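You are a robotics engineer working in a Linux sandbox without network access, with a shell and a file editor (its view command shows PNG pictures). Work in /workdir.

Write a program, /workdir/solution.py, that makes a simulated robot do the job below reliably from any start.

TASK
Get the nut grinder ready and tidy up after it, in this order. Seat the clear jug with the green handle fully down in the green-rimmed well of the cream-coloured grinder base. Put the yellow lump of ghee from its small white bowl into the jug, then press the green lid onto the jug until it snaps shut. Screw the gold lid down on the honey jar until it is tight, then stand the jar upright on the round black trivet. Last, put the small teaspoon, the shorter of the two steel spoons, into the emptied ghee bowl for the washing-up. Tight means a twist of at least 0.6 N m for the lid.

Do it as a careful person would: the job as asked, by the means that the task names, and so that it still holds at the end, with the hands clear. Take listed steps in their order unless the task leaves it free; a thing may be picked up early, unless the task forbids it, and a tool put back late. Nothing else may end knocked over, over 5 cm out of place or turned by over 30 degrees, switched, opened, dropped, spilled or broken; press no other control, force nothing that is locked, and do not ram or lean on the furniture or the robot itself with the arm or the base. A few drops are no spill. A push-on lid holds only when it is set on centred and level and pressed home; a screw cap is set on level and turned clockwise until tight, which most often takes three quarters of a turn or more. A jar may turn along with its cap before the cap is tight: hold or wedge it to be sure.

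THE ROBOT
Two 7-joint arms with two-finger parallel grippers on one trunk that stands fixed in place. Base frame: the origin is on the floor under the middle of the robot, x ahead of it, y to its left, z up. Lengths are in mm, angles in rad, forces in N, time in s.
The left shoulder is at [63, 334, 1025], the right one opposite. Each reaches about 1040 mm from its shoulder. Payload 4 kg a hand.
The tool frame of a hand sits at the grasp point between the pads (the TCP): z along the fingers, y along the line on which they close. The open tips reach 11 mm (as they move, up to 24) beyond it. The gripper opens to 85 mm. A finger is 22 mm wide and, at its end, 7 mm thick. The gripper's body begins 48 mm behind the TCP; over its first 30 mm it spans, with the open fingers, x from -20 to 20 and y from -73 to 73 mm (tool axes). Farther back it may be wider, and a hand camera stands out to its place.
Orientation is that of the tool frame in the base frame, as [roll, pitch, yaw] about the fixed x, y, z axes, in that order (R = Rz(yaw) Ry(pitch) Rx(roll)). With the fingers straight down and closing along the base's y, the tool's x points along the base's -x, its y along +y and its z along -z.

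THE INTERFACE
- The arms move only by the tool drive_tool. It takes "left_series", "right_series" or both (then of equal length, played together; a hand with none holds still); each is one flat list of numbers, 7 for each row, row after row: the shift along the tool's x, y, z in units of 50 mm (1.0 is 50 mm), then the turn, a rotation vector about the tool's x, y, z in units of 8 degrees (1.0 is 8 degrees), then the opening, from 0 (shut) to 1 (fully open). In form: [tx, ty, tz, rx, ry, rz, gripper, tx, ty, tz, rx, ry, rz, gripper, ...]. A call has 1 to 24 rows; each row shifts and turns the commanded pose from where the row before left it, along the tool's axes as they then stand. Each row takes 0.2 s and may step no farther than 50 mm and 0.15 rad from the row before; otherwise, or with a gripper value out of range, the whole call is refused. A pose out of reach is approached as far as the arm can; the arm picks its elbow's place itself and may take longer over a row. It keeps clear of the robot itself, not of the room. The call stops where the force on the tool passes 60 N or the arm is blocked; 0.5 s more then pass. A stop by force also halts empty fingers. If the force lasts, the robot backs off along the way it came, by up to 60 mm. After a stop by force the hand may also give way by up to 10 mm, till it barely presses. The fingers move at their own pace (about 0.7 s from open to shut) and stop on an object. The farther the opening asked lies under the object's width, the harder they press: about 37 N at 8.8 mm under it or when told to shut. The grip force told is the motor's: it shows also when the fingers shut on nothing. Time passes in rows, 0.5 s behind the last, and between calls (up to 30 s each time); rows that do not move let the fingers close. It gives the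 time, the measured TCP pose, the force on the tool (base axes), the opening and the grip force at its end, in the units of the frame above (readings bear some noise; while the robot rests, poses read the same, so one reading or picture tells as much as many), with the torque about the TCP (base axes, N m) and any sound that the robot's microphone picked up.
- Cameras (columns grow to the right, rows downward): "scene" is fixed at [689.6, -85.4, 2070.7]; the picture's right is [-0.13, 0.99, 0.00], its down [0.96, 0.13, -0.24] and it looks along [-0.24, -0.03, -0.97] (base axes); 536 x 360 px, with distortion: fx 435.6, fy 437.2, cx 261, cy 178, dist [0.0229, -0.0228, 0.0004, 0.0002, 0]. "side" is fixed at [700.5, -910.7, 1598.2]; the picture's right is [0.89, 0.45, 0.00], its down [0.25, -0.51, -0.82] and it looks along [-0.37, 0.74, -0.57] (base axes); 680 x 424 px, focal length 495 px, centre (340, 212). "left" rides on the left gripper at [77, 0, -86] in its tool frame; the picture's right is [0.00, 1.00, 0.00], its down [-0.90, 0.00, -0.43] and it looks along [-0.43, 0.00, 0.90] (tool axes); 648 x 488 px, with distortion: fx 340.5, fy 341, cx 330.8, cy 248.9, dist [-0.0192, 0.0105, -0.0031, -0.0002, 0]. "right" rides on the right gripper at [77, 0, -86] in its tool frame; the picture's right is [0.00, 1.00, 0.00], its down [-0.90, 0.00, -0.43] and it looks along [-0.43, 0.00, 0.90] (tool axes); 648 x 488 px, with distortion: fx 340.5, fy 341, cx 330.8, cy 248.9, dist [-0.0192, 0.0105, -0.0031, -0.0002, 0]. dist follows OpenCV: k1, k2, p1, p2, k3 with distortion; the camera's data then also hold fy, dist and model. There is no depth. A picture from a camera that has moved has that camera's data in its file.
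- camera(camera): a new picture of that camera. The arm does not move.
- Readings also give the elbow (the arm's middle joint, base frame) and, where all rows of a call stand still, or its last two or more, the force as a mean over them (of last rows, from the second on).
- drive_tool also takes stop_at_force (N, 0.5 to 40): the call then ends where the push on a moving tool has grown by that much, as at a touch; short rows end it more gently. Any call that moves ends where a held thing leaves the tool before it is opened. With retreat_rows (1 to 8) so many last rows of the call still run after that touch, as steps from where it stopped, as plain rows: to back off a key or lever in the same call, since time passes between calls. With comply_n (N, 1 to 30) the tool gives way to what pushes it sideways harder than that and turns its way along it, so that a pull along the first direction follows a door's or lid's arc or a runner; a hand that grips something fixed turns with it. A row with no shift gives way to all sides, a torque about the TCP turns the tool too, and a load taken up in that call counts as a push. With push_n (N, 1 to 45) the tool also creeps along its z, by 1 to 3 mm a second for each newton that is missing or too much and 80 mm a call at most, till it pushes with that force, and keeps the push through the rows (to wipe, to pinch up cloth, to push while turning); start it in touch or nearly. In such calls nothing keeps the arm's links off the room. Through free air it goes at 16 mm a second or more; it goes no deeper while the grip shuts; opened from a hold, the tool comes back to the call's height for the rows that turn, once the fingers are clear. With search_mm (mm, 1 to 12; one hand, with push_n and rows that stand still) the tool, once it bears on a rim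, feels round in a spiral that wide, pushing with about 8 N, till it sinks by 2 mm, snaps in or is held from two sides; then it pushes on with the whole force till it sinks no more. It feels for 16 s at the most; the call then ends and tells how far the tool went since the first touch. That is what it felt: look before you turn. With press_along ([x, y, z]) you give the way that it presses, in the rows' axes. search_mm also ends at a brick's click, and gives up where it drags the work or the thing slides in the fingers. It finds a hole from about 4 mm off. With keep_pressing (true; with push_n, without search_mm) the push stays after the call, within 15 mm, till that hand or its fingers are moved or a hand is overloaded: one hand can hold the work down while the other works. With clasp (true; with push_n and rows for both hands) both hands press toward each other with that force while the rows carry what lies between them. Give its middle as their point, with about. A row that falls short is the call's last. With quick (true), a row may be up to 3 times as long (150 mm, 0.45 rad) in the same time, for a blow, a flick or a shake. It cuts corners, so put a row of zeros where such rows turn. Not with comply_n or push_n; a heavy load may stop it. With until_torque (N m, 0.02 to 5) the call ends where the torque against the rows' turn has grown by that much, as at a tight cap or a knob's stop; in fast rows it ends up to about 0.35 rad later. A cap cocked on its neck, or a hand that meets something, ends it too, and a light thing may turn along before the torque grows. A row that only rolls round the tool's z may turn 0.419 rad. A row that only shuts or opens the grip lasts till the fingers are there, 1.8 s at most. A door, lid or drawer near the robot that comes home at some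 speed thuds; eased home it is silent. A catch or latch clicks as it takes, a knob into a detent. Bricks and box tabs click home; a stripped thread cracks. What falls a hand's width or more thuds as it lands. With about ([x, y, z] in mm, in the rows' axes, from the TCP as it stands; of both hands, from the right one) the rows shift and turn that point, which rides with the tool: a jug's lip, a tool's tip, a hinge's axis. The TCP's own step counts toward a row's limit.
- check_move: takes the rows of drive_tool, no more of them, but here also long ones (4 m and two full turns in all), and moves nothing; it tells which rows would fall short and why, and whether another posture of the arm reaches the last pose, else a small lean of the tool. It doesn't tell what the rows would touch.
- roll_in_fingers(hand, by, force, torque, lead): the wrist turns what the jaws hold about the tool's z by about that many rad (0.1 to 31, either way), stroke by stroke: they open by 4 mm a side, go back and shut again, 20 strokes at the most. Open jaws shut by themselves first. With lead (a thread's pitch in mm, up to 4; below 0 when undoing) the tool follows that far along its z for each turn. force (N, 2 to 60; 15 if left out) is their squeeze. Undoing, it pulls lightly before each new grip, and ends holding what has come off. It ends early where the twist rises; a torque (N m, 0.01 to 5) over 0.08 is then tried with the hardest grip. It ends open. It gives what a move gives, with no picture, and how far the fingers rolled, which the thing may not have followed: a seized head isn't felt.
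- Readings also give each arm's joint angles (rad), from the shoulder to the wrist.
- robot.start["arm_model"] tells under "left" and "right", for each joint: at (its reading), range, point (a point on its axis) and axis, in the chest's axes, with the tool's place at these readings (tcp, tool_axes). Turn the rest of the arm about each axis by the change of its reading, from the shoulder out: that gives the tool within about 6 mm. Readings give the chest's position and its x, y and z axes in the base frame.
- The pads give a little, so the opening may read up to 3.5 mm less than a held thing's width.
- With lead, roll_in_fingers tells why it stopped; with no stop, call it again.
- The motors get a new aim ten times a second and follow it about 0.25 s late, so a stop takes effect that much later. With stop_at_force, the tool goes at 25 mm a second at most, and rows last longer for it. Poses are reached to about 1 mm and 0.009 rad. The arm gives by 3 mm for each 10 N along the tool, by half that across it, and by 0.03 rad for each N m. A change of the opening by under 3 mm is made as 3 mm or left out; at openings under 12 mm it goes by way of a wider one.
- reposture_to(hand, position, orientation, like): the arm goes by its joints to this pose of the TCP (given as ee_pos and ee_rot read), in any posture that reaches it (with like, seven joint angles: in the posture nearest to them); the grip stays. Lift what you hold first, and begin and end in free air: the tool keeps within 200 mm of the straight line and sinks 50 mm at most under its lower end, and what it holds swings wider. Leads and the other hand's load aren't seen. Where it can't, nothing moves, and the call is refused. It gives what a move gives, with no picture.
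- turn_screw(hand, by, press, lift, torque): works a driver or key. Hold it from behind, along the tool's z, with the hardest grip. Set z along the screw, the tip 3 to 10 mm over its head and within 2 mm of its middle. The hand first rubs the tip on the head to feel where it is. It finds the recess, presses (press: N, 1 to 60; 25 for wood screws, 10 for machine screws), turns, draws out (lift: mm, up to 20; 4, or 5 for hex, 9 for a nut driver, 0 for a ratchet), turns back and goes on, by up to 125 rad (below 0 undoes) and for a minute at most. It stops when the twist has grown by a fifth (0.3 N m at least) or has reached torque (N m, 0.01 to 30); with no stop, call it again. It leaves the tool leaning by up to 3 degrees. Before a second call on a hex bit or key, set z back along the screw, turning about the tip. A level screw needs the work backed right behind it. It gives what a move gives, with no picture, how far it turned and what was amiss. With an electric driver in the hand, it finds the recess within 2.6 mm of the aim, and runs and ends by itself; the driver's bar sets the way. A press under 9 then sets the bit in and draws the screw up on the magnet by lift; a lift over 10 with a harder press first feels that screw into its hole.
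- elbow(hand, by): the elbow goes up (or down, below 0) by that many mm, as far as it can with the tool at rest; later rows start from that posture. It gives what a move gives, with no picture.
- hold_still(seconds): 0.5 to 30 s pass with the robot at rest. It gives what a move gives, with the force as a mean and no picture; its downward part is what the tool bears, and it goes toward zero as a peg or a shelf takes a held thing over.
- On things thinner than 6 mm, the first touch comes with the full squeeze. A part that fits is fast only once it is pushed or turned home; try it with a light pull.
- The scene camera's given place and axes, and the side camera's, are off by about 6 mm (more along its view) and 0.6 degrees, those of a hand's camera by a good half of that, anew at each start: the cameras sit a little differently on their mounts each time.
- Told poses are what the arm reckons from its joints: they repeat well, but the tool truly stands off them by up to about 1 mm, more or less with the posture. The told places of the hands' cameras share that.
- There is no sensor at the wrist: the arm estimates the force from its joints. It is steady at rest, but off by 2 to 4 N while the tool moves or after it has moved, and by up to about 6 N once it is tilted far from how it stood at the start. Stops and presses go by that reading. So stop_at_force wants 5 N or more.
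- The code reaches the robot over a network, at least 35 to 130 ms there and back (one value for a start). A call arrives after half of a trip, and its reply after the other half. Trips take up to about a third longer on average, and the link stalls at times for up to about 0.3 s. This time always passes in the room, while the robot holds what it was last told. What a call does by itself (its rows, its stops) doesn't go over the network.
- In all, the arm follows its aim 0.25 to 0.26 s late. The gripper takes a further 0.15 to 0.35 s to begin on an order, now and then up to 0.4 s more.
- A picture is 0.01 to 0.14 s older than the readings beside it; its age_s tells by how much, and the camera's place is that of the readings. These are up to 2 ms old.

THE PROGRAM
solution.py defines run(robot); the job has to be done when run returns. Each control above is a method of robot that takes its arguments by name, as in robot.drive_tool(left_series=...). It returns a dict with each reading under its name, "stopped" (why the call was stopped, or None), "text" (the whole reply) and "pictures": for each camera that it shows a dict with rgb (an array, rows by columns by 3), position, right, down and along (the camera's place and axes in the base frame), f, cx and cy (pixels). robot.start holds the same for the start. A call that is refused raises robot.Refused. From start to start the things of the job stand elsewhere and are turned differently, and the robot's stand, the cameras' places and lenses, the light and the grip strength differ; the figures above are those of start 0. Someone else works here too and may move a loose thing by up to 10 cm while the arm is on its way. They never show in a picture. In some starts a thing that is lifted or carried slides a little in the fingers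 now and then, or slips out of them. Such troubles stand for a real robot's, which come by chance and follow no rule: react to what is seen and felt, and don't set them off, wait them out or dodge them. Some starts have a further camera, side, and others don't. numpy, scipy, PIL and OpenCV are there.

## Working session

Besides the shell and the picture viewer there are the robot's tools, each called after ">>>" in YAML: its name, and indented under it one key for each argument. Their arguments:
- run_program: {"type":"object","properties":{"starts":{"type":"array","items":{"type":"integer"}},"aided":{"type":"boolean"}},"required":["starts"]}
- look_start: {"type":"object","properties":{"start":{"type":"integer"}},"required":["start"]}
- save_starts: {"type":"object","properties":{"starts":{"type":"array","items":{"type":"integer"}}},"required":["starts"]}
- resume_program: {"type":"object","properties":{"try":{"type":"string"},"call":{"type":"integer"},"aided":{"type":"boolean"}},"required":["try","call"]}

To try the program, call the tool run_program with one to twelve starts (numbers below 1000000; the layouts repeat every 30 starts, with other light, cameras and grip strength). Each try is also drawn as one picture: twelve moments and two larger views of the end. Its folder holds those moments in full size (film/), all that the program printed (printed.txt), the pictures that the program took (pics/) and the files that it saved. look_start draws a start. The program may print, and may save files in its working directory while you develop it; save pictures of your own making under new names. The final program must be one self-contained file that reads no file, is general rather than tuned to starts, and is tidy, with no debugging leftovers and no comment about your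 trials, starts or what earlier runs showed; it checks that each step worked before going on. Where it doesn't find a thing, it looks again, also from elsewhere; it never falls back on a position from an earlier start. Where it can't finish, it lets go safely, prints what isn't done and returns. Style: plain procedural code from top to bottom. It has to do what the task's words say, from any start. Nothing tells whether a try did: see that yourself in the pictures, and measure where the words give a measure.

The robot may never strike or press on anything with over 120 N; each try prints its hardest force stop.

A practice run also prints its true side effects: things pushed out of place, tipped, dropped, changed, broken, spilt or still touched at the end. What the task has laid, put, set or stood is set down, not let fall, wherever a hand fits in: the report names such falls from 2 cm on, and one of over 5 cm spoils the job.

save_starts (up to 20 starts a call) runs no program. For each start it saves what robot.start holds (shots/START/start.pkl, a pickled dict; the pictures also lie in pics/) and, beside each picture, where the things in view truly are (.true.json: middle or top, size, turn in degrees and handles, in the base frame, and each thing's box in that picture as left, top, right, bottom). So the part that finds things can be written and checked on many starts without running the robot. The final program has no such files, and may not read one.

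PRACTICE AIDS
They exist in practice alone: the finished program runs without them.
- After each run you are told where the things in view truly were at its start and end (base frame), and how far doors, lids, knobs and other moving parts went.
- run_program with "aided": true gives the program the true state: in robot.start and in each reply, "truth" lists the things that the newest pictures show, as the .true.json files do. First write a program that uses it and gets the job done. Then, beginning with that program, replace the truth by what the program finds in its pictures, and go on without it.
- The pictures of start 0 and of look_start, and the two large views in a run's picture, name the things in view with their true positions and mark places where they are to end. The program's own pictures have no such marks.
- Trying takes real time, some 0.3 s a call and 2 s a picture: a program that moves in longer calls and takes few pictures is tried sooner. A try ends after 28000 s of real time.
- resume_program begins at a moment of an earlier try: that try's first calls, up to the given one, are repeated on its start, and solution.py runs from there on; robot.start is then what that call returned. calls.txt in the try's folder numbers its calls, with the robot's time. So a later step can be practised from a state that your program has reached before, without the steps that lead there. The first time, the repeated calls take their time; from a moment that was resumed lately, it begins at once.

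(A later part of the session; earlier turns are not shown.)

```bash
cd /workdir; cat runs/021_start0/log.txt | cut -c1-200
```

```text
6.5 l n26 [349.8, 462.8, 1201.1] F[-0.7, -0.5, 0.0] w85.2 f0.0 tw0.06 J[0.1, 0.0, 0.5, 1.3, -0.0, 1.8, 0.0] 
  POSTURE left [-0.36, 0.024, 0.07, 1.342, 0.002, 1.777, 0.007]
14.0 r n23 [429.6, -409.0, 1177.4] F[-1.7, -0.5, -0.4] w85.2 f0.0 tw0.04 J[-0.1, -0.0, 0.1, 1.5, 0.0, 1.4, -0.0] 
16.6 r n5 [596.7, -293.9, 1173.5] F[-0.5, -0.6, -1.1] w85.2 f0.1 tw0.02 J[0.1, 0.3, -0.0, 1.2, 0.0, 1.3, 0.0] 
20.2 r n10 [520.9, -138.2, 1192.3] F[-0.4, 0.4, -1.1] w85.2 f0.1 tw-0.09 J[0.5, 0.3, 0.1, 1.0, 0.0, 1.6, -1.5] 
23.8 r n14 [520.7, -42.6, 1167.3] F[-1.1, 0.2, -0.1] w85.2 f0.0 tw-0.04 J[0.4, 0.2, -0.2, 1.4, 0.1, 1.0, -0.0] 
25.3 r n4 [378.6, -91.6, 1176.9] F[-1.0, -0.3, -0.4] w85.2 f0.0 tw0.03 J[0.4, 0.0, -0.2, 1.5, 0.0, 1.4, -0.0] 
28.4 r n8 [448.3, -301.3, 1191.2] F[-1.1, -0.4, -1.1] w85.2 f0.0 tw-0.06 J[0.1, 0.0, 0.1, 1.4, -0.1, 1.5, 1.5] 
33.7 r n16 [349.9, -461.3, 1199.4] F[-1.2, 0.3, 0.8] w85.2 f0.0 tw-0.07 J[-0.1, 0.0, 0.3, 1.3, -0.0, 1.8, 0.0] 
35.2 l n4 [429.4, 408.7, 1176.9] F[-1.3, 0.2, -0.8] w85.2 f0.0 tw-0.04 J[-0.3, -0.0, -0.0, 1.5, -0.0, 1.4, 0.0] 
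37.7 l n5 [597.4, 293.9, 1172.5] F[-0.8, -1.3, 1.8] w85.2 f0.1 tw-0.15 J[-0.1, 0.3, -0.2, 1.2, 0.1, 1.3, -0.1] 
40.7 l n10 [520.4, 138.2, 1192.2] F[-0.1, 0.4, 0.4] w85.2 f0.0 tw-0.09 J[0.3, 0.3, -0.1, 1.0, 0.1, 1.6, -1.5] 
45.0 l n14 [520.5, 42.5, 1167.0] F[-0.9, -0.3, 0.4] w85.2 f0.1 tw-0.14 J[0.2, 0.2, -0.4, 1.4, 0.1, 1.0, -0.1] 
46.6 l n4 [377.8, 91.0, 1177.0] F[0.5, -2.6, 0.4] w85.2 f0.1 tw-0.14 J[0.2, 0.0, -0.4, 1.5, 0.0, 1.4, -0.0] 
49.0 l n8 [447.9, 302.5, 1190.6] F[0.2, -0.7, -0.3] w85.2 f0.1 tw-0.12 J[-0.1, 0.0, -0.1, 1.4, -0.0, 1.5, 1.5] 
===== seat_jug
  FIT survey #12 well [ 480.8 -189.8] foot 0 turn 0 score 1.67 err [0.8 0.2]
56.2 l n16 [349.5, 462.2, 1200.2] F[0.4, -1.5, -1.2] w85.2 f0.1 tw-0.11 J[-0.3, 0.0, 0.1, 1.3, -0.0, 1.8, 0.0] 
58.4 r n8 [440.1, -201.6, 1172.4] F[-2.2, 1.0, -0.5] w85.2 f0.1 tw-0.07 J[0.2, -0.0, -0.1, 1.6, -0.0, 1.3, 0.0] 
  FIT look #13 well [ 481.  -190.4] foot 0 turn 0 score 1.90 err [ 1.  -0.4]
  FIT survey #13 jug [ 570.1 -400.1] foot 0 turn 90 score 0.94 err [ 0.1 -0.5]
63.6 r n5 [527.6, -394.8, 1172.9] F[-1.6, -1.7, -2.0] w85.2 f0.1 tw-0.01 J[-0.0, 0.1, 0.1, 1.4, -0.0, 1.3, 0.0] 
  FIT look #14 jug [ 569.5 -400.8] foot 0 turn 89 score 1.15 err [-0.5 -1.2]
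66.3 r n5 [441.3, -204.7, 1172.9] F[-0.5, 0.8, -0.9] w85.2 f0.1 tw-0.03 J[0.2, -0.0, -0.1, 1.6, -0.0, 1.3, 0.0] 
  FIT look #15 well [ 480.7 -190.2] foot 0 turn 0 score 1.90 err [ 0.7 -0.2]
69.9 r n9 [539.1, -452.0, 1165.6] F[-1.0, -0.8, -0.4] w32.4 f0.0 tw0.03 J[-0.2, 0.4, 0.2, 0.9, -0.2, 1.8, -0.2] 
71.1 r n3 [538.2, -451.1, 1054.4] F[-0.5, -0.2, -0.2] w32.4 f0.1 tw-0.04 J[-0.1, 0.4, 0.3, 1.3, -0.2, 1.4, -0.2] 
  FIT close #16 jug [ 576.5 -400.1] foot 0 turn 70 score 0.45 err [-47.8   6.5]
Setback while trying to seat the jug in the grinder's well: the jug is no longer where it was
73.2 r n3 [537.4, -454.3, 1112.4] F[-0.7, -1.2, 0.0] w32.4 f0.1 tw-0.07 J[-0.1, 0.4, 0.3, 1.1, -0.2, 1.6, -0.2] 
74.2 r n2 [537.4, -455.1, 1164.2] F[-1.2, -0.2, -1.6] w32.4 f0.0 tw-0.04 J[-0.2, 0.4, 0.3, 0.9, -0.2, 1.8, -0.2] 
75.8 r n5 [349.5, -461.6, 1199.3] F[0.2, -0.3, -0.9] w32.4 f0.1 tw0.01 J[-0.2, 0.0, 0.3, 1.4, -0.0, 1.8, 0.0] 
===== seat_jug
78.2 r n5 [526.1, -395.2, 1173.2] F[-1.4, 0.0, -0.9] w85.2 f0.1 tw0.04 J[-0.0, 0.1, 0.1, 1.4, -0.0, 1.3, 0.0] 
  FIT look #17 jug [ 639.4 -409.7] foot 0 turn 92 score 1.08 err [ 0.5 -1.1]
80.3 r n2 [596.7, -403.2, 1172.8] F[-1.1, -0.8, -1.1] w85.2 f0.0 tw-0.06 J[-0.0, 0.3, 0.1, 1.2, -0.1, 1.3, 0.0] 
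  FIT look #18 jug [ 638.8 -408.6] foot 0 turn 86 score 1.05 err [-0.  0.]
83.2 r n6 [440.4, -204.0, 1171.9] F[0.0, 0.1, 0.3] w85.2 f0.1 tw-0.02 J[0.2, -0.0, -0.1, 1.6, -0.0, 1.3, 0.0] 
  FIT look #19 well [ 480.4 -190. ] foot 0 turn 0 score 1.90 err [ 0.4 -0. ]
86.8 r n9 [605.5, -457.7, 1165.3] F[-1.0, -0.1, -0.8] w31.6 f0.0 tw-0.04 J[-0.2, 0.7, 0.2, 0.5, -0.2, 2.0, -0.3] 
88.8 r n3 [605.5, -458.7, 1052.9] F[-0.5, -0.4, -0.6] w31.6 f0.1 tw-0.02 J[-0.2, 0.6, 0.2, 1.0, -0.2, 1.5, -0.2] 
  FIT close #20 jug [ 639.4 -409.5] foot 0 turn 87 score 1.12 err [ 0.6 -0.9]
91.8 r n11 [605.7, -458.5, 997.3] F[-0.6, -0.3, -0.7] w31.6 f0.0 tw0.04 J[-0.1, 0.6, 0.2, 1.1, -0.2, 1.4, -0.2] 
  FIT close #21 jug [ 639.5 -410. ] foot 0 turn 305 score 0.50 err [ 0.6 -1.5]
93.4 r n1 [605.6, -458.7, 997.2] F[-1.1, -0.3, -0.7] w4.0 f33.5 tw0.03 J[-0.1, 0.6, 0.2, 1.1, -0.2, 1.4, -0.2] 
94.7 r n3 [605.1, -459.3, 1023.4] F[-0.9, -0.3, -3.5] w4.0 f33.7 tw-0.05 J[-0.1, 0.6, 0.3, 1.1, -0.2, 1.4, -0.2] 
96.3 r n5 [605.1, -458.9, 1118.0] F[-0.5, -0.4, -2.9] w4.0 f33.1 tw-0.08 J[-0.2, 0.6, 0.3, 0.8, -0.2, 1.8, -0.3] 
99.7 r n14 [524.1, -231.3, 1117.8] F[-0.5, -0.7, -2.1] w4.0 f32.8 tw-0.04 J[0.1, 0.4, -0.1, 1.1, -0.0, 1.7, 0.6] 
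  HELD jug slid [0.7 0.  0.2] turned [ 0.  -0.4 -0. ] err [ 0.7 -0.8 -0.6] tilt 0
102.4 r n3 [522.6, -233.2, 1090.6] F[-1.3, -0.5, -1.9] w4.0 f33.3 tw0.04 J[0.1, 0.4, -0.1, 1.2, -0.0, 1.6, 0.6] 
105.7 r n16 [523.2, -232.6, 1071.3] F[-0.4, -0.4, -1.3] w4.0 f33.8 tw0.03 J[0.1, 0.4, -0.1, 1.2, -0.0, 1.5, 0.6] ['stopped in row 13 (right hand): the force on the tool changed by as much as was asked
106.9 r n1 [523.2, -232.7, 1071.5] F[-0.4, -0.6, 0.7] w24.8 f0.0 tw0.00 J[0.1, 0.4, -0.1, 1.2, -0.0, 1.5, 0.6] 
108.3 r n4 [525.2, -235.6, 1131.0] F[-0.1, -0.5, -0.1] w24.8 f0.1 tw-0.12 J[0.1, 0.4, -0.1, 1.1, -0.0, 1.7, 0.6] 
===== seat_jug
109.2 r n1 [524.6, -235.6, 1164.6] F[0.1, -0.3, -0.6] w24.8 f0.2 tw-0.08 J[0.1, 0.4, -0.1, 0.9, -0.0, 1.8, 0.6] 
111.0 r n6 [439.9, -203.1, 1173.1] F[-1.3, -0.6, -2.1] w85.2 f0.0 tw-0.05 J[0.2, -0.0, -0.1, 1.6, -0.0, 1.3, 0.0] 
  FIT look #23 jug [ 481.3 -189.9] foot 74 turn 167 score 1.19 err [ 0.3 -1. ]
===== add_ghee
113.6 r n8 [349.3, -461.6, 1200.8] F[0.1, -0.8, -0.3] w85.2 f0.0 tw-0.07 J[-0.2, 0.0, 0.3, 1.3, -0.0, 1.8, 0.0] 
117.4 l n14 [453.4, -156.4, 1172.6] F[-0.6, -1.0, -0.5] w85.2 f0.1 tw-0.10 J[0.7, 0.6, -0.4, 0.8, 0.3, 1.5, -0.1] 
  FIT look #24 jug [ 481.  -189.4] foot 74 turn 167 score 1.11 err [-0.  -0.5]
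  AREA yellow 0
  FIT survey #24 ghee [585.6 283. ] foot 0 turn 0 score 1.11 err [ 1.6 -2. ]
121.7 l n11 [541.9, 287.8, 1173.3] F[-0.5, -1.6, -0.4] w85.2 f0.0 tw-0.08 J[-0.0, 0.2, -0.2, 1.3, 0.0, 1.3, -0.0] 
  FIT look #25 ghee [586.4 285.2] foot 0 turn 0 score 1.13 err [2.4 0.2]
  FIT look #25 bowl [585.6 285.4] foot 0 turn 0 score 1.17 err [0.6 0.4]
123.5 l n3 [585.9, 285.2, 1165.3] F[-3.2, -0.4, 1.4] w58.4 f0.1 tw-0.07 J[0.0, 0.6, -0.1, 0.7, 0.1, 1.9, -0.0] 
124.9 l n4 [586.5, 285.1, 985.6] F[0.0, -0.9, -0.5] w58.4 f0.0 tw-0.07 J[-0.0, 0.6, -0.2, 1.3, 0.1, 1.3, -0.1] 
  FIT close #26 ghee [588.5 282.6] foot 0 turn 0 score 1.11 err [ 4.5 -2.4]
128.3 l n12 [586.9, 285.4, 935.6] F[-1.0, -1.3, -0.1] w58.0 f0.0 tw-0.12 J[-0.0, 0.6, -0.2, 1.4, 0.1, 1.2, -0.1] ['stopped in row 12 (left hand): the force on the tool changed by as much as was asked;
129.1 l n1 [586.7, 285.3, 936.6] F[-0.1, -0.8, -1.3] w58.4 f0.0 tw-0.11 J[-0.0, 0.6, -0.2, 1.4, 0.1, 1.2, -0.1] 
  FIT close #27 ghee [590.5 281.9] foot 0 turn 0 score 1.04 err [ 6.5 -4.1]
130.6 l n1 [586.8, 285.3, 936.8] F[0.0, -0.8, -1.0] w54.4 f0.2 tw-0.12 J[-0.0, 0.6, -0.2, 1.4, 0.1, 1.2, -0.1] 
131.4 l n1 [586.8, 285.2, 935.4] F[-0.4, -0.1, 0.5] w54.4 f1.3 tw-0.13 J[-0.0, 0.6, -0.2, 1.4, 0.1, 1.2, -0.1] 
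132.6 l n1 [586.8, 285.3, 934.9] F[-0.2, 0.5, 1.1] w52.0 f1.4 tw-0.14 J[-0.0, 0.6, -0.2, 1.4, 0.1, 1.2, -0.1] 
133.4 l n1 [586.2, 285.3, 933.6] F[0.1, -0.4, 3.3] w52.0 f1.5 tw-0.14 J[-0.0, 0.6, -0.2, 1.4, 0.1, 1.2, -0.1] 
135.4 l n1 [585.6, 285.6, 932.6] F[-0.7, -1.2, 1.8] w48.4 f0.0 tw-0.14 J[-0.0, 0.6, -0.2, 1.4, 0.1, 1.2, -0.1] ['stopped in row 1 (left hand): the held thing left the tool; the commanded pose is now t
136.7 l n1 [585.7, 285.7, 932.9] F[-0.4, -1.2, 1.1] w44.0 f2.8 tw-0.14 J[-0.0, 0.6, -0.2, 1.4, 0.1, 1.2, -0.1] 
137.7 l n1 [585.6, 285.7, 933.1] F[-0.4, -1.3, 1.0] w42.4 f5.3 tw-0.13 J[-0.0, 0.6, -0.2, 1.4, 0.1, 1.2, -0.1] 
139.3 l n5 [586.4, 285.0, 977.5] F[-0.5, -0.7, -2.4] w42.4 f4.5 tw-0.00 J[-0.0, 0.6, -0.2, 1.3, 0.1, 1.3, -0.1] 
141.2 l n7 [586.4, 285.5, 1139.4] F[-0.6, 0.4, -1.6] w42.4 f4.8 tw-0.09 J[0.0, 0.6, -0.2, 0.8, 0.1, 1.8, -0.0] 
146.6 l n20 [481.4, -189.3, 1142.4] F[0.2, -1.6, -1.3] w42.4 f3.9 tw-0.07 J[0.8, 0.8, -0.3, 0.5, 0.2, 1.6, -0.1] 
  FIT close #28 jug [ 481.3 -190. ] foot 74 turn 125 score 0.74 err [ 0.2 -1.2]
148.3 l n4 [480.9, -189.2, 1089.5] F[-0.7, -1.2, -0.4] w42.4 f4.5 tw-0.13 J[0.8, 0.8, -0.3, 0.5, 0.2, 1.6, -0.1] 
150.8 l n6 [480.9, -189.2, 1063.2] F[-1.2, -1.6, 0.3] w42.4 f3.9 tw-0.15 J[0.8, 0.8, -0.3, 0.6, 0.2, 1.5, -0.1] 
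152.0 l n1 [480.9, -189.2, 1063.4] F[-0.9, -1.5, 0.9] w55.2 f0.0 tw-0.15 J[0.8, 0.8, -0.3, 0.6, 0.2, 1.5, -0.1] 
153.2 l n1 [480.9, -189.2, 1063.3] F[-1.1, -1.5, 0.9] w35.2 f0.1 tw-0.15 J[0.8, 0.8, -0.3, 0.6, 0.2, 1.5, -0.1] 
155.0 l n6 [480.6, -189.3, 1164.9] F[-0.2, -1.0, -0.5] w35.2 f0.1 tw-0.12 J[0.8, 0.7, -0.3, 0.5, 0.2, 1.6, -0.1] 
===== add_ghee
156.5 l n1 [453.7, -156.1, 1173.0] F[0.2, -0.8, 0.7] w85.2 f0.0 tw-0.08 J[0.7, 0.6, -0.4, 0.8, 0.3, 1.5, -0.1] 
  FIT look #29 jug [ 480.7 -189.1] foot 74 turn 167 score 1.12 err [-0.4 -0.3]
  AREA yellow 1998
===== close_jug
  FIT survey #29 green lid [620.6 -70.2] foot 0 turn 0 score 1.50 err [ 0.6 -0.2]
167.0 l n14 [351.0, 461.8, 1200.1] F[-0.9, -0.4, -0.4] w85.2 f0.2 tw0.02 J[-0.2, 0.0, 0.2, 1.3, -0.0, 1.8, 0.0] 
170.4 r n10 [582.1, -89.1, 1173.2] F[-0.7, 0.3, -2.3] w85.2 f0.0 tw0.03 J[0.4, 0.4, -0.1, 1.0, 0.1, 1.4, -0.0] 
  FIT look #30 green lid [620.5 -70.6] foot 0 turn 0 score 1.56 err [ 0.5 -0.6]
173.3 r n5 [440.5, -202.1, 1172.4] F[-0.5, 0.2, -1.2] w85.2 f0.1 tw-0.01 J[0.2, -0.0, -0.1, 1.6, -0.0, 1.3, 0.0] 
  FIT look #31 jug [ 480.9 -189.4] foot 74 turn 167 score 1.17 err [-0.1 -0.6]
175.4 r n5 [621.1, -70.0, 1164.4] F[-1.6, -0.1, -0.7] w43.6 f0.1 tw0.00 J[0.4, 0.7, -0.1, 0.5, 0.1, 1.8, -0.0] 
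177.2 r n5 [620.3, -70.1, 984.1] F[-0.2, -0.3, -0.8] w43.6 f0.1 tw-0.01 J[0.4, 0.8, -0.1, 0.8, 0.1, 1.5, -0.0] 
  FIT close #32 green lid [620.7 -70.9] foot 0 turn 0 score 1.51 err [ 0.7 -0.9]
180.7 r n12 [620.7, -70.2, 933.4] F[-0.7, 0.2, 1.4] w43.6 f0.4 tw0.10 J[0.4, 0.8, -0.1, 1.0, 0.1, 1.4, -0.0] ['stopped in row 12 (right hand): the force on the tool changed by as much as was asked; th
181.5 r n1 [620.6, -70.5, 934.4] F[-0.8, 0.4, 0.0] w43.6 f0.0 tw0.07 J[0.4, 0.8, -0.1, 1.0, 0.1, 1.4, -0.0] 
  FIT close #33 green lid [620.7 -70.9] foot 0 turn 0 score 1.42 err [ 0.7 -0.9]
183.3 r n1 [620.8, -69.9, 935.1] F[-1.5, 0.6, 3.2] w33.2 f36.8 tw0.00 J[0.4, 0.8, -0.1, 0.9, 0.1, 1.4, -0.0] 
184.7 r n3 [621.0, -70.6, 959.3] F[-1.2, 1.2, -1.2] w33.2 f36.1 tw0.01 J[0.4, 0.8, -0.1, 0.9, 0.1, 1.4, -0.0] 
186.9 r n8 [620.7, -70.2, 1144.6] F[-1.6, -0.9, -1.2] w33.2 f36.7 tw-0.04 J[0.4, 0.7, -0.1, 0.5, 0.1, 1.8, -0.0] 
189.1 r n8 [481.5, -188.7, 1145.0] F[0.1, 0.8, 0.2] w33.2 f36.6 tw0.07 J[0.3, 0.3, -0.1, 1.2, 0.0, 1.7, -0.0] 
  HELD green lid slid [-0.1 -0.6  0.8] turned [-0.2 -0.5  0. ] err [ 1.  -0.6 -0.9] tilt 0
190.3 r n2 [481.6, -189.5, 1126.3] F[-0.5, -0.4, 0.2] w33.2 f36.5 tw0.10 J[0.3, 0.3, -0.1, 1.2, 0.0, 1.6, -0.0] 
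193.5 r n14 [481.6, -189.3, 1111.6] F[-0.5, 0.3, 0.2] w33.2 f36.9 tw0.15 J[0.3, 0.3, -0.1, 1.3, 0.0, 1.5, -0.0] ['stopped in row 13 (right hand): the force on the tool changed by as much as was asked;
194.3 r n1 [481.6, -189.3, 1111.5] F[-0.8, 0.2, 3.1] w33.2 f36.7 tw0.15 J[0.3, 0.3, -0.1, 1.3, 0.0, 1.5, -0.0] 
195.2 r n1 [481.6, -189.2, 1111.4] F[-1.0, 0.0, 6.5] w33.2 f36.6 tw0.15 J[0.3, 0.3, -0.1, 1.3, 0.0, 1.5, -0.0] 
195.9 r n1 [481.6, -189.2, 1111.4] F[-1.4, -0.2, 9.8] w33.2 f37.1 tw0.14 J[0.3, 0.3, -0.1, 1.3, 0.0, 1.5, -0.0] 
196.7 r n1 [481.9, -189.1, 1111.3] F[-2.0, -0.6, 13.4] w33.2 f36.1 tw0.15 J[0.3, 0.3, -0.1, 1.3, 0.0, 1.5, -0.0] 
197.6 r n1 [481.8, -189.3, 1110.0] F[-2.2, -1.4, 14.6] w33.2 f37.2 tw0.17 J[0.3, 0.3, -0.1, 1.3, 0.0, 1.5, -0.0] ['heard: snap']
198.3 r n1 [481.9, -189.4, 1110.1] F[-1.0, -0.3, 1.5] w33.2 f36.6 tw0.16 J[0.3, 0.3, -0.1, 1.3, 0.0, 1.5, -0.0] 
199.8 r n1 [481.7, -189.0, 1109.6] F[-0.9, 0.4, -1.1] w50.8 f0.1 tw0.15 J[0.3, 0.3, -0.1, 1.3, 0.0, 1.5, -0.0] 
201.0 r n3 [481.3, -189.3, 1169.9] F[-0.7, 0.1, -0.2] w50.4 f0.1 tw0.01 J[0.3, 0.3, -0.1, 1.1, 0.0, 1.7, -0.0] 
===== close_jug
202.5 r n3 [440.9, -203.2, 1172.7] F[-1.0, 0.2, -0.5] w85.2 f0.0 tw-0.06 J[0.2, -0.0, -0.1, 1.6, -0.0, 1.3, 0.0] 
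  FIT look #35 green lid [ 481.3 -189.6] foot 175 turn 0 score 1.51 err [ 0.3 -0.6]
===== close_jar
  FIT survey #35 trivet [401.1 341.4] foot 0 turn 0 score 1.05 err [1.1 0.4]
206.4 r n8 [350.4, -462.3, 1200.4] F[-0.6, 0.0, 0.7] w85.2 f0.0 tw0.04 J[-0.1, 0.0, 0.3, 1.3, -0.0, 1.8, 0.0] 
208.8 l n5 [348.2, 341.4, 1177.6] F[-0.8, -1.9, 0.5] w85.2 f0.0 tw0.04 J[-0.1, -0.2, -0.0, 1.7, -0.0, 1.5, 0.0] 
  FIT look #36 trivet [400.8 341.2] foot 0 turn 0 score 1.06 err [0.8 0.2]
  FIT survey #36 gold lid [460.7 110. ] foot 0 turn 0 score 1.46 err [0.7 0. ]
215.2 l n5 [350.4, 461.9, 1199.9] F[-0.5, 0.7, 0.7] w85.2 f0.1 tw0.08 J[-0.2, 0.0, 0.2, 1.3, -0.0, 1.8, 0.0] 
219.2 r n13 [431.4, 77.1, 1172.2] F[-1.7, -0.5, -1.6] w85.2 f0.1 tw-0.01 J[0.6, 0.3, -0.3, 1.1, 0.1, 1.4, -0.1] 
  FIT look #37 gold lid [460.3 109.7] foot 0 turn 0 score 1.52 err [ 0.3 -0.3]
  FIT survey #37 jar [486.4 -28. ] foot 0 turn 0 score 0.70 err [0.4 0. ]
223.9 r n3 [451.2, -51.1, 1172.4] F[-2.3, -0.2, -0.4] w85.2 f0.0 tw-0.10 J[0.4, 0.2, -0.3, 1.3, 0.1, 1.3, -0.0] 
  FIT look #38 honey [486.8 -28.5] foot 0 turn 0 score 1.44 err [ 0.8 -0.5]
225.9 r n4 [460.0, 110.3, 1164.5] F[-0.6, -0.6, -0.4] w76.4 f0.0 tw0.04 J[0.8, 0.7, -0.3, 0.5, 0.2, 1.9, -0.1] 
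228.3 r n5 [458.9, 108.9, 975.6] F[-0.9, -0.1, 0.4] w76.4 f0.0 tw-0.00 J[0.7, 0.8, -0.3, 1.0, 0.2, 1.4, -0.1] 
  FIT close #39 gold lid [461.1 109.4] foot 0 turn 0 score 1.43 err [ 1.1 -0.6]
231.4 r n11 [459.8, 108.9, 920.6] F[-0.7, -0.5, 0.0] w76.4 f0.1 tw0.07 J[0.7, 0.8, -0.3, 1.1, 0.2, 1.3, -0.1] 
  FIT close #40 gold lid [461.2 109.2] foot 0 turn 0 score 1.37 err [ 1.2 -0.8]
233.5 r n1 [459.7, 109.0, 921.0] F[-0.7, -0.5, -0.2] w59.2 f36.7 tw0.07 J[0.7, 0.8, -0.3, 1.1, 0.2, 1.3, -0.1] 
234.9 r n3 [459.7, 109.7, 946.5] F[-0.3, -0.9, -0.3] w59.2 f36.5 tw-0.09 J[0.7, 0.8, -0.3, 1.0, 0.2, 1.3, -0.1] 
236.5 r n5 [459.2, 109.0, 1163.9] F[-1.2, 0.6, -1.0] w59.2 f36.4 tw-0.02 J[0.8, 0.7, -0.3, 0.5, 0.2, 1.9, -0.1] 
239.9 r n13 [349.5, -462.7, 1199.7] F[-1.3, -0.1, -1.0] w59.2 f36.2 tw0.00 J[-0.2, 0.0, 0.3, 1.3, -0.0, 1.8, 0.0] 
  POSTURE left [0.248, 0.021, 0.105, 2.231, 1.449, -0.859, -0.96]
250.0 l n1 [451.2, 37.3, 1142.0] F[2.4, -2.5, -0.6] w85.2 f0.0 tw-0.10 J[0.2, 0.0, 0.1, 2.2, 1.4, -0.9, -1.0] 
251.0 l n2 [451.3, 37.0, 1091.6] F[1.7, -2.3, -0.6] w85.2 f0.0 tw-0.11 J[0.2, 0.1, 0.1, 2.3, 1.3, -0.9, -0.7] 
254.4 r n10 [440.3, -62.1, 1179.4] F[-0.6, 0.2, -0.4] w59.2 f36.8 tw-0.05 J[0.4, 0.2, -0.3, 1.2, 0.1, 1.5, -0.1] 
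  FIT look #41 honey [486.7 -28.7] foot 0 turn 0 score 1.37 err [ 0.7 -0.7]
255.5 l n1 [451.2, 37.0, 1091.8] F[1.3, -2.9, -1.1] w85.2 f0.0 tw-0.06 J[0.2, 0.1, 0.1, 2.3, 1.3, -0.9, -0.7] 
  FIT close #42 honey [486.8 -28.6] foot 0 turn 0 score 1.39 err [ 0.8 -0.6]
261.1 l n24 [450.9, 36.3, 974.6] F[2.4, -2.7, -1.3] w85.2 f0.0 tw-0.08 J[0.2, 0.5, 0.1, 2.5, 1.0, -1.2, -0.2] 
  FIT close #43 honey [486.5 -28.6] foot 0 turn 0 score 1.39 err [ 0.5 -0.6]
263.5 l n8 [468.8, 3.2, 961.2] F[1.2, -1.7, -1.4] w85.2 f0.2 tw-0.09 J[0.3, 0.6, 0.1, 2.4, 0.9, -1.2, -0.2] 
  FIT close #44 honey [486.7 -28.6] foot 0 turn 0 score 1.41 err [ 0.7 -0.6]
266.0 l n8 [487.2, -29.9, 947.5] F[1.7, -1.2, -0.9] w85.2 f0.0 tw-0.01 J[0.4, 0.6, 0.1, 2.3, 0.8, -1.1, -0.2] 
  FIT close #45 honey [486.7 -28.6] foot 0 turn 0 score 1.44 err [ 0.7 -0.6]
268.2 l n1 [487.4, -29.4, 947.2] F[1.2, -1.9, -0.4] w68.4 f36.8 tw-0.03 J[0.4, 0.6, 0.1, 2.3, 0.8, -1.1, -0.2] 
269.1 l n2 [487.0, -29.5, 956.3] F[1.6, -2.5, -6.5] w68.4 f36.6 tw0.01 J[0.4, 0.6, 0.1, 2.3, 0.8, -1.1, -0.2] 
271.4 l n8 [445.8, 43.0, 957.7] F[2.2, -3.1, -6.9] w68.4 f36.5 tw-0.01 J[0.1, 0.6, 0.1, 2.3, 1.4, -1.2, -0.2] 
272.2 l n1 [445.7, 42.3, 957.0] F[2.3, -3.7, -7.4] w68.4 f36.7 tw0.00 J[0.1, 0.6, 0.1, 2.3, 1.3, -1.2, -0.2] 
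274.2 l n11 [446.4, 42.3, 947.3] F[2.2, -3.1, -3.7] w68.4 f36.6 tw-0.08 J[0.1, 0.6, 0.1, 2.3, 1.3, -1.2, -0.2] ['stopped in row 7 (left hand): the force on the tool changed by as much as was asked; th
275.2 r n2 [404.0, 3.1, 1179.9] F[-1.7, -0.2, -0.7] w59.2 f36.9 tw-0.13 J[0.5, 0.3, -0.3, 1.1, 0.1, 1.5, -0.1] 
  FIT close #46 honey [445.7  43.1] foot 0 turn 0 score 1.36 err [ 0.7 -0.9]
279.5 r n17 [445.5, 13.7, 1164.7] F[-1.4, -0.7, 0.5] w59.2 f36.6 tw-0.03 J[0.8, 0.5, 0.1, 0.8, -0.0, 1.8, -2.0] 
281.1 r n5 [445.9, 43.0, 1050.5] F[-0.4, -0.7, 0.8] w59.2 f37.0 tw-0.05 J[0.8, 0.6, 0.1, 1.1, -0.0, 1.5, -2.0] 
283.4 r n5 [445.3, 44.5, 1023.1] F[-0.9, -0.8, 0.3] w59.2 f37.0 tw-0.03 J[0.7, 0.6, -0.1, 1.1, 0.0, 1.4, -1.5] 
286.1 r n13 [445.3, 44.4, 1009.4] F[-0.2, -0.7, -0.3] w59.2 f37.0 tw0.01 J[0.7, 0.6, -0.1, 1.2, 0.0, 1.4, -1.5] ['stopped in row 10 (right hand): the force on the tool changed by as much as was asked;
287.3 r n1 [445.3, 44.5, 1009.4] F[0.0, 0.2, -0.1] w68.4 f0.0 tw0.02 J[0.7, 0.6, -0.1, 1.2, 0.0, 1.4, -1.5] 
288.1 r n1 [445.6, 43.6, 1004.2] F[-0.9, 0.0, 0.1] w68.4 f0.1 tw0.07 J[0.7, 0.6, -0.1, 1.2, 0.0, 1.4, -1.5] 
290.0 r n1 [445.8, 43.6, 1004.2] F[-1.1, -0.1, 0.2] w59.2 f37.2 tw0.09 J[0.7, 0.6, -0.1, 1.2, 0.0, 1.4, -1.5] 
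290.8 r n1 [445.9, 43.6, 1004.1] F[-1.4, -0.5, 3.4] w59.2 f36.9 tw0.07 J[0.7, 0.6, -0.1, 1.2, 0.0, 1.4, -1.5] 
291.8 r n2 [445.9, 43.5, 1004.0] F[-2.0, 0.3, 2.1] w59.2 f36.5 tw0.11 J[0.8, 0.6, -0.0, 1.2, 0.0, 1.4, -1.6] 
292.6 r n1 [445.9, 43.5, 1003.9] F[-2.5, 0.1, 3.5] w59.2 f36.6 tw0.10 J[0.8, 0.6, 0.0, 1.2, 0.0, 1.4, -1.7] 
293.4 r n1 [445.9, 43.5, 1003.9] F[-2.5, 0.5, 3.4] w59.2 f36.4 tw0.11 J[0.8, 0.6, 0.0, 1.2, -0.0, 1.4, -1.8] 
294.2 r n1 [445.9, 43.6, 1003.8] F[-2.2, 0.0, 3.3] w59.2 f36.8 tw0.19 J[0.8, 0.6, 0.1, 1.2, -0.0, 1.4, -2.0] 
295.0 r n1 [445.8, 43.6, 1003.7] F[-0.6, -0.7, 3.9] w59.2 f36.6 tw0.19 J[0.8, 0.6, 0.1, 1.2, -0.1, 1.4, -2.1] 
295.8 r n1 [446.1, 43.7, 1003.8] F[-0.1, -0.9, 3.2] w59.2 f37.3 tw0.11 J[0.8, 0.6, 0.1, 1.2, -0.1, 1.4, -2.2] 
296.6 r n1 [446.1, 43.7, 1003.7] F[-0.3, -1.1, 3.6] w59.2 f36.1 tw0.12 J[0.9, 0.6, 0.2, 1.2, -0.1, 1.4, -2.4] 
297.5 r n1 [446.2, 43.7, 1003.6] F[0.0, -0.1, 4.4] w59.2 f36.4 tw0.10 J[0.9, 0.6, 0.2, 1.2, -0.1, 1.4, -2.5] 
298.3 r n1 [446.2, 43.7, 1003.5] F[-0.9, -0.4, 4.5] w59.2 f36.4 tw0.09 J[0.9, 0.6, 0.2, 1.2, -0.1, 1.4, -2.6] 
299.6 r n1 [445.9, 43.6, 1001.4] F[-0.7, 0.3, 0.5] w68.0 f0.0 tw0.09 J[0.9, 0.6, 0.2, 1.2, -0.1, 1.4, -2.6] 
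302.0 r n9 [445.3, 43.7, 1003.8] F[-1.4, -0.2, 0.7] w68.0 f0.2 tw0.03 J[0.7, 0.6, -0.0, 1.2, 0.0, 1.4, -1.5] 
303.7 r n1 [445.7, 43.9, 1004.3] F[-1.3, -0.2, 0.4] w58.4 f36.5 tw0.03 J[0.7, 0.6, -0.0, 1.2, 0.0, 1.4, -1.5] 
304.5 r n1 [445.8, 43.9, 1004.2] F[-1.8, -0.7, 3.9] w58.4 f36.4 tw0.02 J[0.7, 0.6, -0.0, 1.2, 0.0, 1.4, -1.5] 
305.6 r n2 [445.8, 43.8, 1004.1] F[-1.1, -1.0, 3.8] w58.4 f36.5 tw0.12 J[0.8, 0.6, -0.0, 1.2, 0.0, 1.4, -1.6] 
306.4 r n1 [445.8, 43.7, 1004.0] F[-1.8, -0.7, 3.5] w58.4 f36.5 tw0.14 J[0.8, 0.6, 0.0, 1.2, -0.0, 1.4, -1.7] 
307.2 r n1 [445.8, 43.8, 1004.0] F[-1.2, -0.9, 3.9] w58.4 f36.5 tw0.15 J[0.8, 0.6, 0.1, 1.2, -0.0, 1.4, -1.8] 
308.0 r n1 [445.8, 43.8, 1003.9] F[-1.8, -0.2, 3.9] w58.0 f36.0 tw0.07 J[0.8, 0.6, 0.1, 1.2, -0.0, 1.4, -2.0] 
308.8 r n1 [446.1, 44.0, 1003.8] F[-0.9, 0.4, 3.2] w58.0 f36.2 tw0.17 J[0.8, 0.6, 0.1, 1.2, -0.1, 1.4, -2.1] 
309.6 r n1 [446.3, 43.7, 1003.7] F[-2.3, -1.2, 4.6] w58.0 f36.8 tw0.15 J[0.8, 0.6, 0.2, 1.2, -0.1, 1.4, -2.2] 
310.4 r n1 [446.3, 43.6, 1003.6] F[-3.3, -0.8, 4.4] w58.0 f35.7 tw0.11 J[0.9, 0.6, 0.2, 1.2, -0.1, 1.4, -2.3] 
311.2 r n1 [446.3, 43.6, 1003.5] F[-1.7, 0.0, 3.0] w58.0 f35.7 tw0.16 J[0.9, 0.6, 0.2, 1.2, -0.1, 1.4, -2.5] 
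312.0 r n1 [446.4, 43.6, 1003.4] F[-2.2, -0.4, 3.4] w58.0 f36.1 tw0.18 J[0.9, 0.6, 0.2, 1.2, -0.1, 1.4, -2.6] 
313.2 r n1 [445.9, 43.7, 1001.2] F[-1.5, -0.4, -1.3] w68.4 f0.1 tw0.14 J[0.9, 0.6, 0.2, 1.2, -0.1, 1.4, -2.6] 
315.6 r n9 [445.9, 43.9, 1003.9] F[-2.0, -1.3, -0.2] w68.4 f0.1 tw0.05 J[0.7, 0.6, -0.1, 1.2, 0.0, 1.4, -1.5] 
317.5 r n1 [445.9, 44.0, 1004.5] F[-2.1, -1.3, -0.1] w59.2 f36.7 tw0.11 J[0.7, 0.6, -0.1, 1.2, 0.0, 1.4, -1.5] 
318.4 r n1 [446.0, 43.7, 1004.4] F[-2.3, -0.6, 2.7] w59.2 f36.6 tw0.14 J[0.7, 0.6, -0.1, 1.2, 0.0, 1.4, -1.5] 
319.5 r n2 [446.0, 44.0, 1004.4] F[-2.1, 0.2, 2.7] w59.2 f36.7 tw0.09 J[0.8, 0.6, -0.0, 1.2, 0.0, 1.4, -1.6] 
320.5 r n1 [445.9, 43.7, 1004.3] F[-1.4, -0.4, 2.8] w59.2 f36.2 tw-0.05 J[0.8, 0.6, 0.0, 1.2, -0.0, 1.4, -1.7] 
321.3 r n1 [445.8, 44.1, 1004.3] F[-2.3, -1.0, 3.9] w59.2 f36.5 tw-0.02 J[0.8, 0.6, 0.0, 1.2, -0.0, 1.4, -1.9] 
322.1 r n1 [445.9, 43.9, 1004.1] F[-0.5, -1.2, 1.9] w59.2 f36.7 tw0.06 J[0.8, 0.6, 0.1, 1.2, -0.0, 1.4, -2.0] 
322.9 r n1 [446.0, 43.5, 1004.0] F[-1.3, -1.8, 3.6] w59.2 f35.8 tw-0.07 J[0.8, 0.6, 0.1, 1.2, -0.1, 1.4, -2.1] 
323.7 r n1 [446.1, 43.4, 1003.9] F[-3.5, -1.7, 4.7] w59.2 f36.7 tw0.07 J[0.8, 0.6, 0.1, 1.2, -0.1, 1.4, -2.2] 
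324.6 r n1 [446.0, 43.2, 1003.8] F[-1.5, -0.9, 2.9] w59.2 f36.3 tw0.00 J[0.9, 0.6, 0.2, 1.2, -0.1, 1.4, -2.4] 
325.5 r n1 [445.9, 43.2, 1003.7] F[-1.8, -0.3, 3.1] w59.2 f36.1 tw0.08 J[0.9, 0.6, 0.2, 1.2, -0.1, 1.4, -2.5] 
326.3 r n1 [445.7, 43.7, 1003.8] F[-2.7, -1.2, 5.0] w59.2 f36.0 tw0.12 J[0.9, 0.6, 0.2, 1.2, -0.1, 1.4, -2.6] 
327.7 r n1 [445.9, 43.4, 1001.0] F[-1.0, -0.9, -0.2] w68.0 f0.0 tw0.05 J[0.9, 0.6, 0.2, 1.2, -0.1, 1.4, -2.6] 
330.2 r n9 [446.2, 43.3, 1003.7] F[-0.1, -0.4, 0.4] w68.0 f0.0 tw0.14 J[0.7, 0.6, -0.0, 1.2, 0.0, 1.4, -1.5] 
332.1 r n1 [446.5, 43.5, 1003.9] F[0.1, -0.1, 0.2] w59.6 f36.8 tw0.03 J[0.7, 0.6, -0.0, 1.2, 0.0, 1.4, -1.5] 
332.9 r n1 [446.3, 43.5, 1003.9] F[0.8, -0.5, 3.7] w59.6 f36.7 tw0.00 J[0.7, 0.6, -0.0, 1.2, 0.0, 1.4, -1.5] 
333.8 r n1 [446.5, 43.7, 1003.9] F[0.5, 0.5, 2.6] w59.6 f36.8 tw0.05 J[0.8, 0.6, -0.0, 1.2, 0.0, 1.4, -1.6] 
334.8 r n1 [446.6, 43.6, 1003.8] F[0.6, 0.2, 3.3] w59.6 f36.5 tw0.01 J[0.8, 0.6, 0.0, 1.2, -0.0, 1.4, -1.7] 
335.6 r n1 [446.3, 43.2, 1003.6] F[1.4, -0.2, 4.4] w59.6 f36.4 tw0.03 J[0.8, 0.6, 0.1, 1.2, -0.0, 1.3, -1.8] 
336.4 r n1 [446.3, 43.4, 1003.6] F[0.2, -1.1, 5.2] w59.6 f36.9 tw0.08 J[0.8, 0.6, 0.1, 1.2, -0.0, 1.4, -2.0] 
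337.2 r n1 [446.1, 43.1, 1003.4] F[-0.8, -0.7, 4.2] w59.6 f37.4 tw0.37 J[0.8, 0.6, 0.1, 1.2, -0.1, 1.4, -2.1] 
338.0 r n1 [446.1, 43.2, 1003.4] F[-0.5, -0.1, 4.4] w59.6 f37.1 tw0.40 J[0.8, 0.6, 0.1, 1.2, -0.1, 1.4, -2.1] 
338.8 r n1 [446.0, 43.2, 1003.3] F[-0.3, -0.3, 3.7] w59.6 f36.7 tw0.56 J[0.8, 0.6, 0.1, 1.2, -0.1, 1.4, -2.1] 
339.6 r n1 [445.9, 43.3, 1003.3] F[-0.4, -1.1, 4.2] w59.6 f36.7 tw0.62 J[0.8, 0.6, 0.1, 1.2, -0.1, 1.4, -2.2] 
340.5 r n1 [445.8, 43.3, 1003.3] F[-1.1, -1.3, 4.5] w59.6 f36.1 tw0.73 J[0.9, 0.6, 0.2, 1.2, -0.1, 1.4, -2.2] 
341.3 r n1 [445.2, 43.4, 1003.3] F[-1.2, -0.9, 3.9] w59.6 f36.7 tw0.80 J[0.9, 0.6, 0.2, 1.2, -0.1, 1.4, -2.2] 
342.1 r n1 [445.2, 44.1, 1003.3] F[-0.1, -0.3, 3.7] w59.6 f36.6 tw0.77 J[0.9, 0.6, 0.2, 1.2, -0.1, 1.4, -2.3] 
342.9 r n1 [445.2, 44.0, 1003.2] F[-0.3, -0.2, 4.1] w59.6 f37.0 tw0.89 J[0.9, 0.6, 0.2, 1.2, -0.1, 1.4, -2.3] 
343.7 r n1 [445.2, 43.9, 1003.2] F[-0.4, 0.1, 3.3] w59.6 f36.6 tw0.97 J[0.9, 0.6, 0.2, 1.2, -0.1, 1.4, -2.3] 
345.4 r n1 [445.5, 43.8, 1003.0] F[-1.1, -0.1, -0.1] w68.4 f0.1 tw-0.01 J[0.9, 0.6, 0.2, 1.2, -0.1, 1.4, -2.3] 
346.6 r n3 [445.3, 43.1, 1045.3] F[-1.1, -1.1, -0.6] w68.4 f0.0 tw-0.01 J[0.8, 0.6, 0.1, 1.1, -0.1, 1.5, -2.0] 
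===== stand_jar
347.8 r n3 [445.2, 43.1, 1164.3] F[-1.1, 0.4, -1.3] w68.4 f0.0 tw-0.09 J[0.8, 0.6, 0.1, 0.6, -0.1, 1.9, -2.0] 
350.9 r n12 [348.4, -462.2, 1199.4] F[-0.2, -1.1, -0.6] w68.4 f0.1 tw-0.07 J[0.0, 0.0, 0.5, 1.4, -0.0, 1.8, 0.0] 
352.3 l n4 [445.8, 42.7, 978.4] F[2.5, -1.8, -8.2] w68.4 f36.5 tw0.07 J[0.1, 0.5, 0.1, 2.3, 1.4, -1.2, -0.3] 
356.3 l n17 [400.6, 342.7, 979.6] F[1.1, -3.2, -7.8] w68.4 f36.6 tw-0.09 J[-0.6, 0.6, 0.4, 2.1, 2.1, -1.7, -0.3] 
360.9 r n16 [309.4, 159.3, 1164.5] F[-1.2, 0.0, 0.2] w85.2 f0.1 tw-0.03 J[0.8, 0.2, -0.4, 1.5, 0.1, 0.9, -0.1] 
  FIT close #47 trivet [401.2 340.6] foot 0 turn 0 score 0.74 err [ 1.2 -0.4]
365.0 r n16 [351.0, -462.6, 1200.0] F[0.2, 0.6, -1.1] w85.2 f0.0 tw0.03 J[0.0, 0.0, 0.5, 1.4, -0.0, 1.8, 0.0] 
365.8 l n1 [400.8, 341.9, 980.2] F[1.5, -2.5, -7.2] w68.4 f36.2 tw0.03 J[-0.6, 0.6, 0.4, 2.1, 2.1, -1.7, -0.3] 
366.6 l n1 [400.8, 341.9, 980.3] F[1.4, -2.5, -7.3] w68.4 f36.3 tw0.02 J[-0.6, 0.6, 0.4, 2.1, 2.1, -1.7, -0.3] 
369.2 l n13 [401.0, 341.4, 965.5] F[0.6, -1.8, -4.8] w68.4 f36.9 tw-0.12 J[-0.6, 0.7, 0.4, 2.1, 2.1, -1.7, -0.2] ['stopped in row 10 (left hand): the force on the tool changed by as much as was asked;
370.4 l n1 [401.0, 341.3, 965.6] F[1.3, -2.5, -0.7] w85.2 f0.1 tw-0.08 J[-0.6, 0.7, 0.4, 2.1, 2.1, -1.7, -0.2] 
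371.6 l n3 [384.7, 395.9, 986.5] F[1.8, -3.2, -1.7] w85.2 f0.0 tw0.05 J[-0.7, 0.7, 0.4, 1.9, 2.2, -1.8, -0.3] 
373.2 l n4 [384.3, 395.0, 1165.0] F[0.3, -2.7, -1.9] w85.2 f0.0 tw-0.04 J[-0.8, 0.3, 0.2, 1.7, 2.2, -2.0, -0.8] 
  POSTURE left [-0.712, 0.033, -0.295, 1.335, 0.01, 1.77, -0.009]
===== stand_jar
387.2 l n5 [347.4, 338.8, 1178.2] F[-0.2, -1.3, 0.1] w85.2 f0.1 tw-0.09 J[-0.6, -0.3, -0.4, 1.7, -0.1, 1.5, 0.2] 
  FIT look #48 gold lid [400.7 343. ] foot 105 turn 0 score 1.37 err [0.7 0. ]
388.5 l n1 [347.6, 338.9, 1178.1] F[-0.6, -0.8, 0.3] w85.2 f0.0 tw-0.08 J[-0.6, -0.3, -0.4, 1.7, -0.1, 1.5, 0.2] 
  FIT look #49 trivet [400.9 341.4] foot 0 turn 0 score 1.04 err [0.9 0.4]
===== clear_spoon
391.2 l n5 [543.9, 290.6, 1172.6] F[0.3, -1.0, 0.3] w85.2 f0.0 tw-0.11 J[-0.4, 0.2, -0.6, 1.3, 0.1, 1.3, -0.1] 
  FIT look #50 bowl [585.6 285.5] foot 0 turn 0 score 1.87 err [0.6 0.5]
  AREA streaked 0
  FIT survey #50 teaspoon [ 630.2 -229.6] foot 0 turn 89 score 1.03 err [0.2 0.4]
408.3 l n7 [350.8, 462.1, 1199.5] F[0.1, -1.9, 0.0] w85.2 f0.0 tw-0.01 J[-0.7, 0.0, -0.3, 1.3, 0.0, 1.8, -0.0] 
411.3 r n8 [586.8, -237.4, 1173.8] F[-0.6, -0.8, -0.5] w85.2 f0.0 tw0.05 J[0.3, 0.3, 0.2, 1.2, -0.1, 1.3, 0.1] 
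  FIT look #51 teaspoon [ 630.7 -230.2] foot 0 turn 90 score 1.42 err [ 0.7 -0.2]
418.0 r n15 [629.8, -224.2, 1164.9] F[-0.6, -0.9, -0.8] w27.6 f0.1 tw0.01 J[0.3, 0.7, 0.5, 0.5, -0.3, 1.9, -1.6] 
419.6 r n5 [630.6, -225.3, 981.0] F[0.9, 0.0, -0.5] w27.6 f0.0 tw0.03 J[0.4, 0.7, 0.5, 1.1, -0.3, 1.4, -1.6] 
  FIT close #52 teaspoon [ 630.6 -230.1] foot 0 turn 90 score 1.34 err [ 0.6 -0.1]
423.0 r n12 [630.8, -224.8, 924.8] F[-0.1, -0.7, 0.0] w27.6 f0.2 tw0.06 J[0.4, 0.8, 0.5, 1.2, -0.3, 1.3, -1.5] 
  FIT close #53 teaspoon [ 630.7 -230.2] foot 0 turn 90 score 1.17 err [ 0.7 -0.2]
424.8 r n1 [630.8, -225.0, 925.2] F[-0.1, -0.8, 0.2] w6.0 f34.6 tw0.05 J[0.4, 0.8, 0.5, 1.2, -0.3, 1.3, -1.5] 
426.0 r n3 [630.0, -224.7, 955.5] F[0.1, -1.1, -1.3] w6.0 f35.0 tw-0.07 J[0.4, 0.7, 0.5, 1.1, -0.3, 1.4, -1.5] 
427.9 r n7 [629.3, -225.2, 1164.8] F[0.1, 0.7, -3.5] w6.0 f35.0 tw-0.01 J[0.3, 0.7, 0.5, 0.5, -0.3, 1.9, -1.6] 
433.0 r n22 [551.1, 246.1, 1163.7] F[-1.9, -0.9, -0.9] w6.0 f35.0 tw0.01 J[0.9, 0.7, 0.1, 0.6, -0.0, 1.2, 0.0] 
435.6 r n9 [603.8, 306.1, 1025.1] F[-2.6, -0.9, -0.5] w6.0 f35.0 tw0.03 J[0.9, 1.0, 0.0, 0.6, -0.0, 1.0, 0.0] 
439.3 l n15 [484.4, 462.3, 1164.5] F[0.6, -2.4, -1.5] w85.2 f0.0 tw-0.07 J[-1.0, 0.3, -0.5, 1.3, -0.5, 1.6, 1.6] 
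  FIT close #54 bowl [585.8 286.2] foot 0 turn 0 score 1.54 err [0.8 1.2]
440.3 r n1 [603.6, 306.8, 1024.9] F[-2.6, -0.8, -0.6] w6.0 f35.4 tw-0.07 J[0.9, 1.0, 0.0, 0.6, -0.0, 1.0, 0.0] 
442.1 r n6 [603.1, 306.6, 974.6] F[-2.5, -0.8, -0.8] w6.0 f35.1 tw-0.09 J[0.9, 1.0, 0.0, 0.7, -0.0, 0.8, 0.0] 
445.6 r n18 [604.2, 307.4, 956.1] F[-1.9, -1.2, -0.9] w6.0 f35.0 tw-0.06 J[0.9, 1.0, 0.0, 0.8, -0.0, 0.8, 0.0] ['stopped in row 15 (right hand): the force on the tool changed by as much as was asked; 
446.8 r n1 [603.1, 306.5, 955.3] F[-2.4, -1.6, -0.9] w24.8 f0.0 tw-0.11 J[0.9, 1.0, 0.0, 0.8, -0.0, 0.8, 0.0] 
448.2 r n4 [580.7, 280.2, 1004.4] F[-1.9, -0.9, -1.7] w24.8 f0.1 tw-0.07 J[0.9, 0.8, 0.0, 0.9, -0.0, 0.8, 0.0] 
===== clear_spoon
449.6 r n4 [581.0, 280.2, 1163.9] F[-2.8, -1.1, -0.8] w24.8 f0.0 tw-0.09 J[0.9, 0.8, 0.0, 0.5, -0.0, 1.1, 0.0] 
454.0 r n18 [348.0, -460.6, 1200.8] F[-0.6, 0.1, 0.0] w24.8 f0.0 tw-0.04 J[0.1, 0.0, 0.5, 1.4, -0.0, 1.8, 0.0] 
  POSTURE right [0.065, 0.009, 0.504, 1.358, -0.002, 1.77, 0.009]
459.1 l n11 [543.5, 288.9, 1173.4] F[-0.4, -1.1, 0.3] w85.2 f0.1 tw0.03 J[-0.3, 0.2, -0.5, 1.3, 0.1, 1.3, -0.1] 
  FIT look #55 bowl [586.4 287.5] foot 0 turn 0 score 1.89 err [ 0.4 -0.5]
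  AREA streaked 561
  POSTURE right [0.066, 0.009, 0.504, 1.358, -0.002, 1.772, 0.009]
463.6 l n7 [348.6, 461.7, 1199.6] F[1.1, -1.5, 0.1] w85.2 f0.1 tw-0.01 J[-0.6, 0.0, -0.2, 1.3, 0.0, 1.8, 0.0] 
All done.
```

View /workdir/runs/021_start105/film.png

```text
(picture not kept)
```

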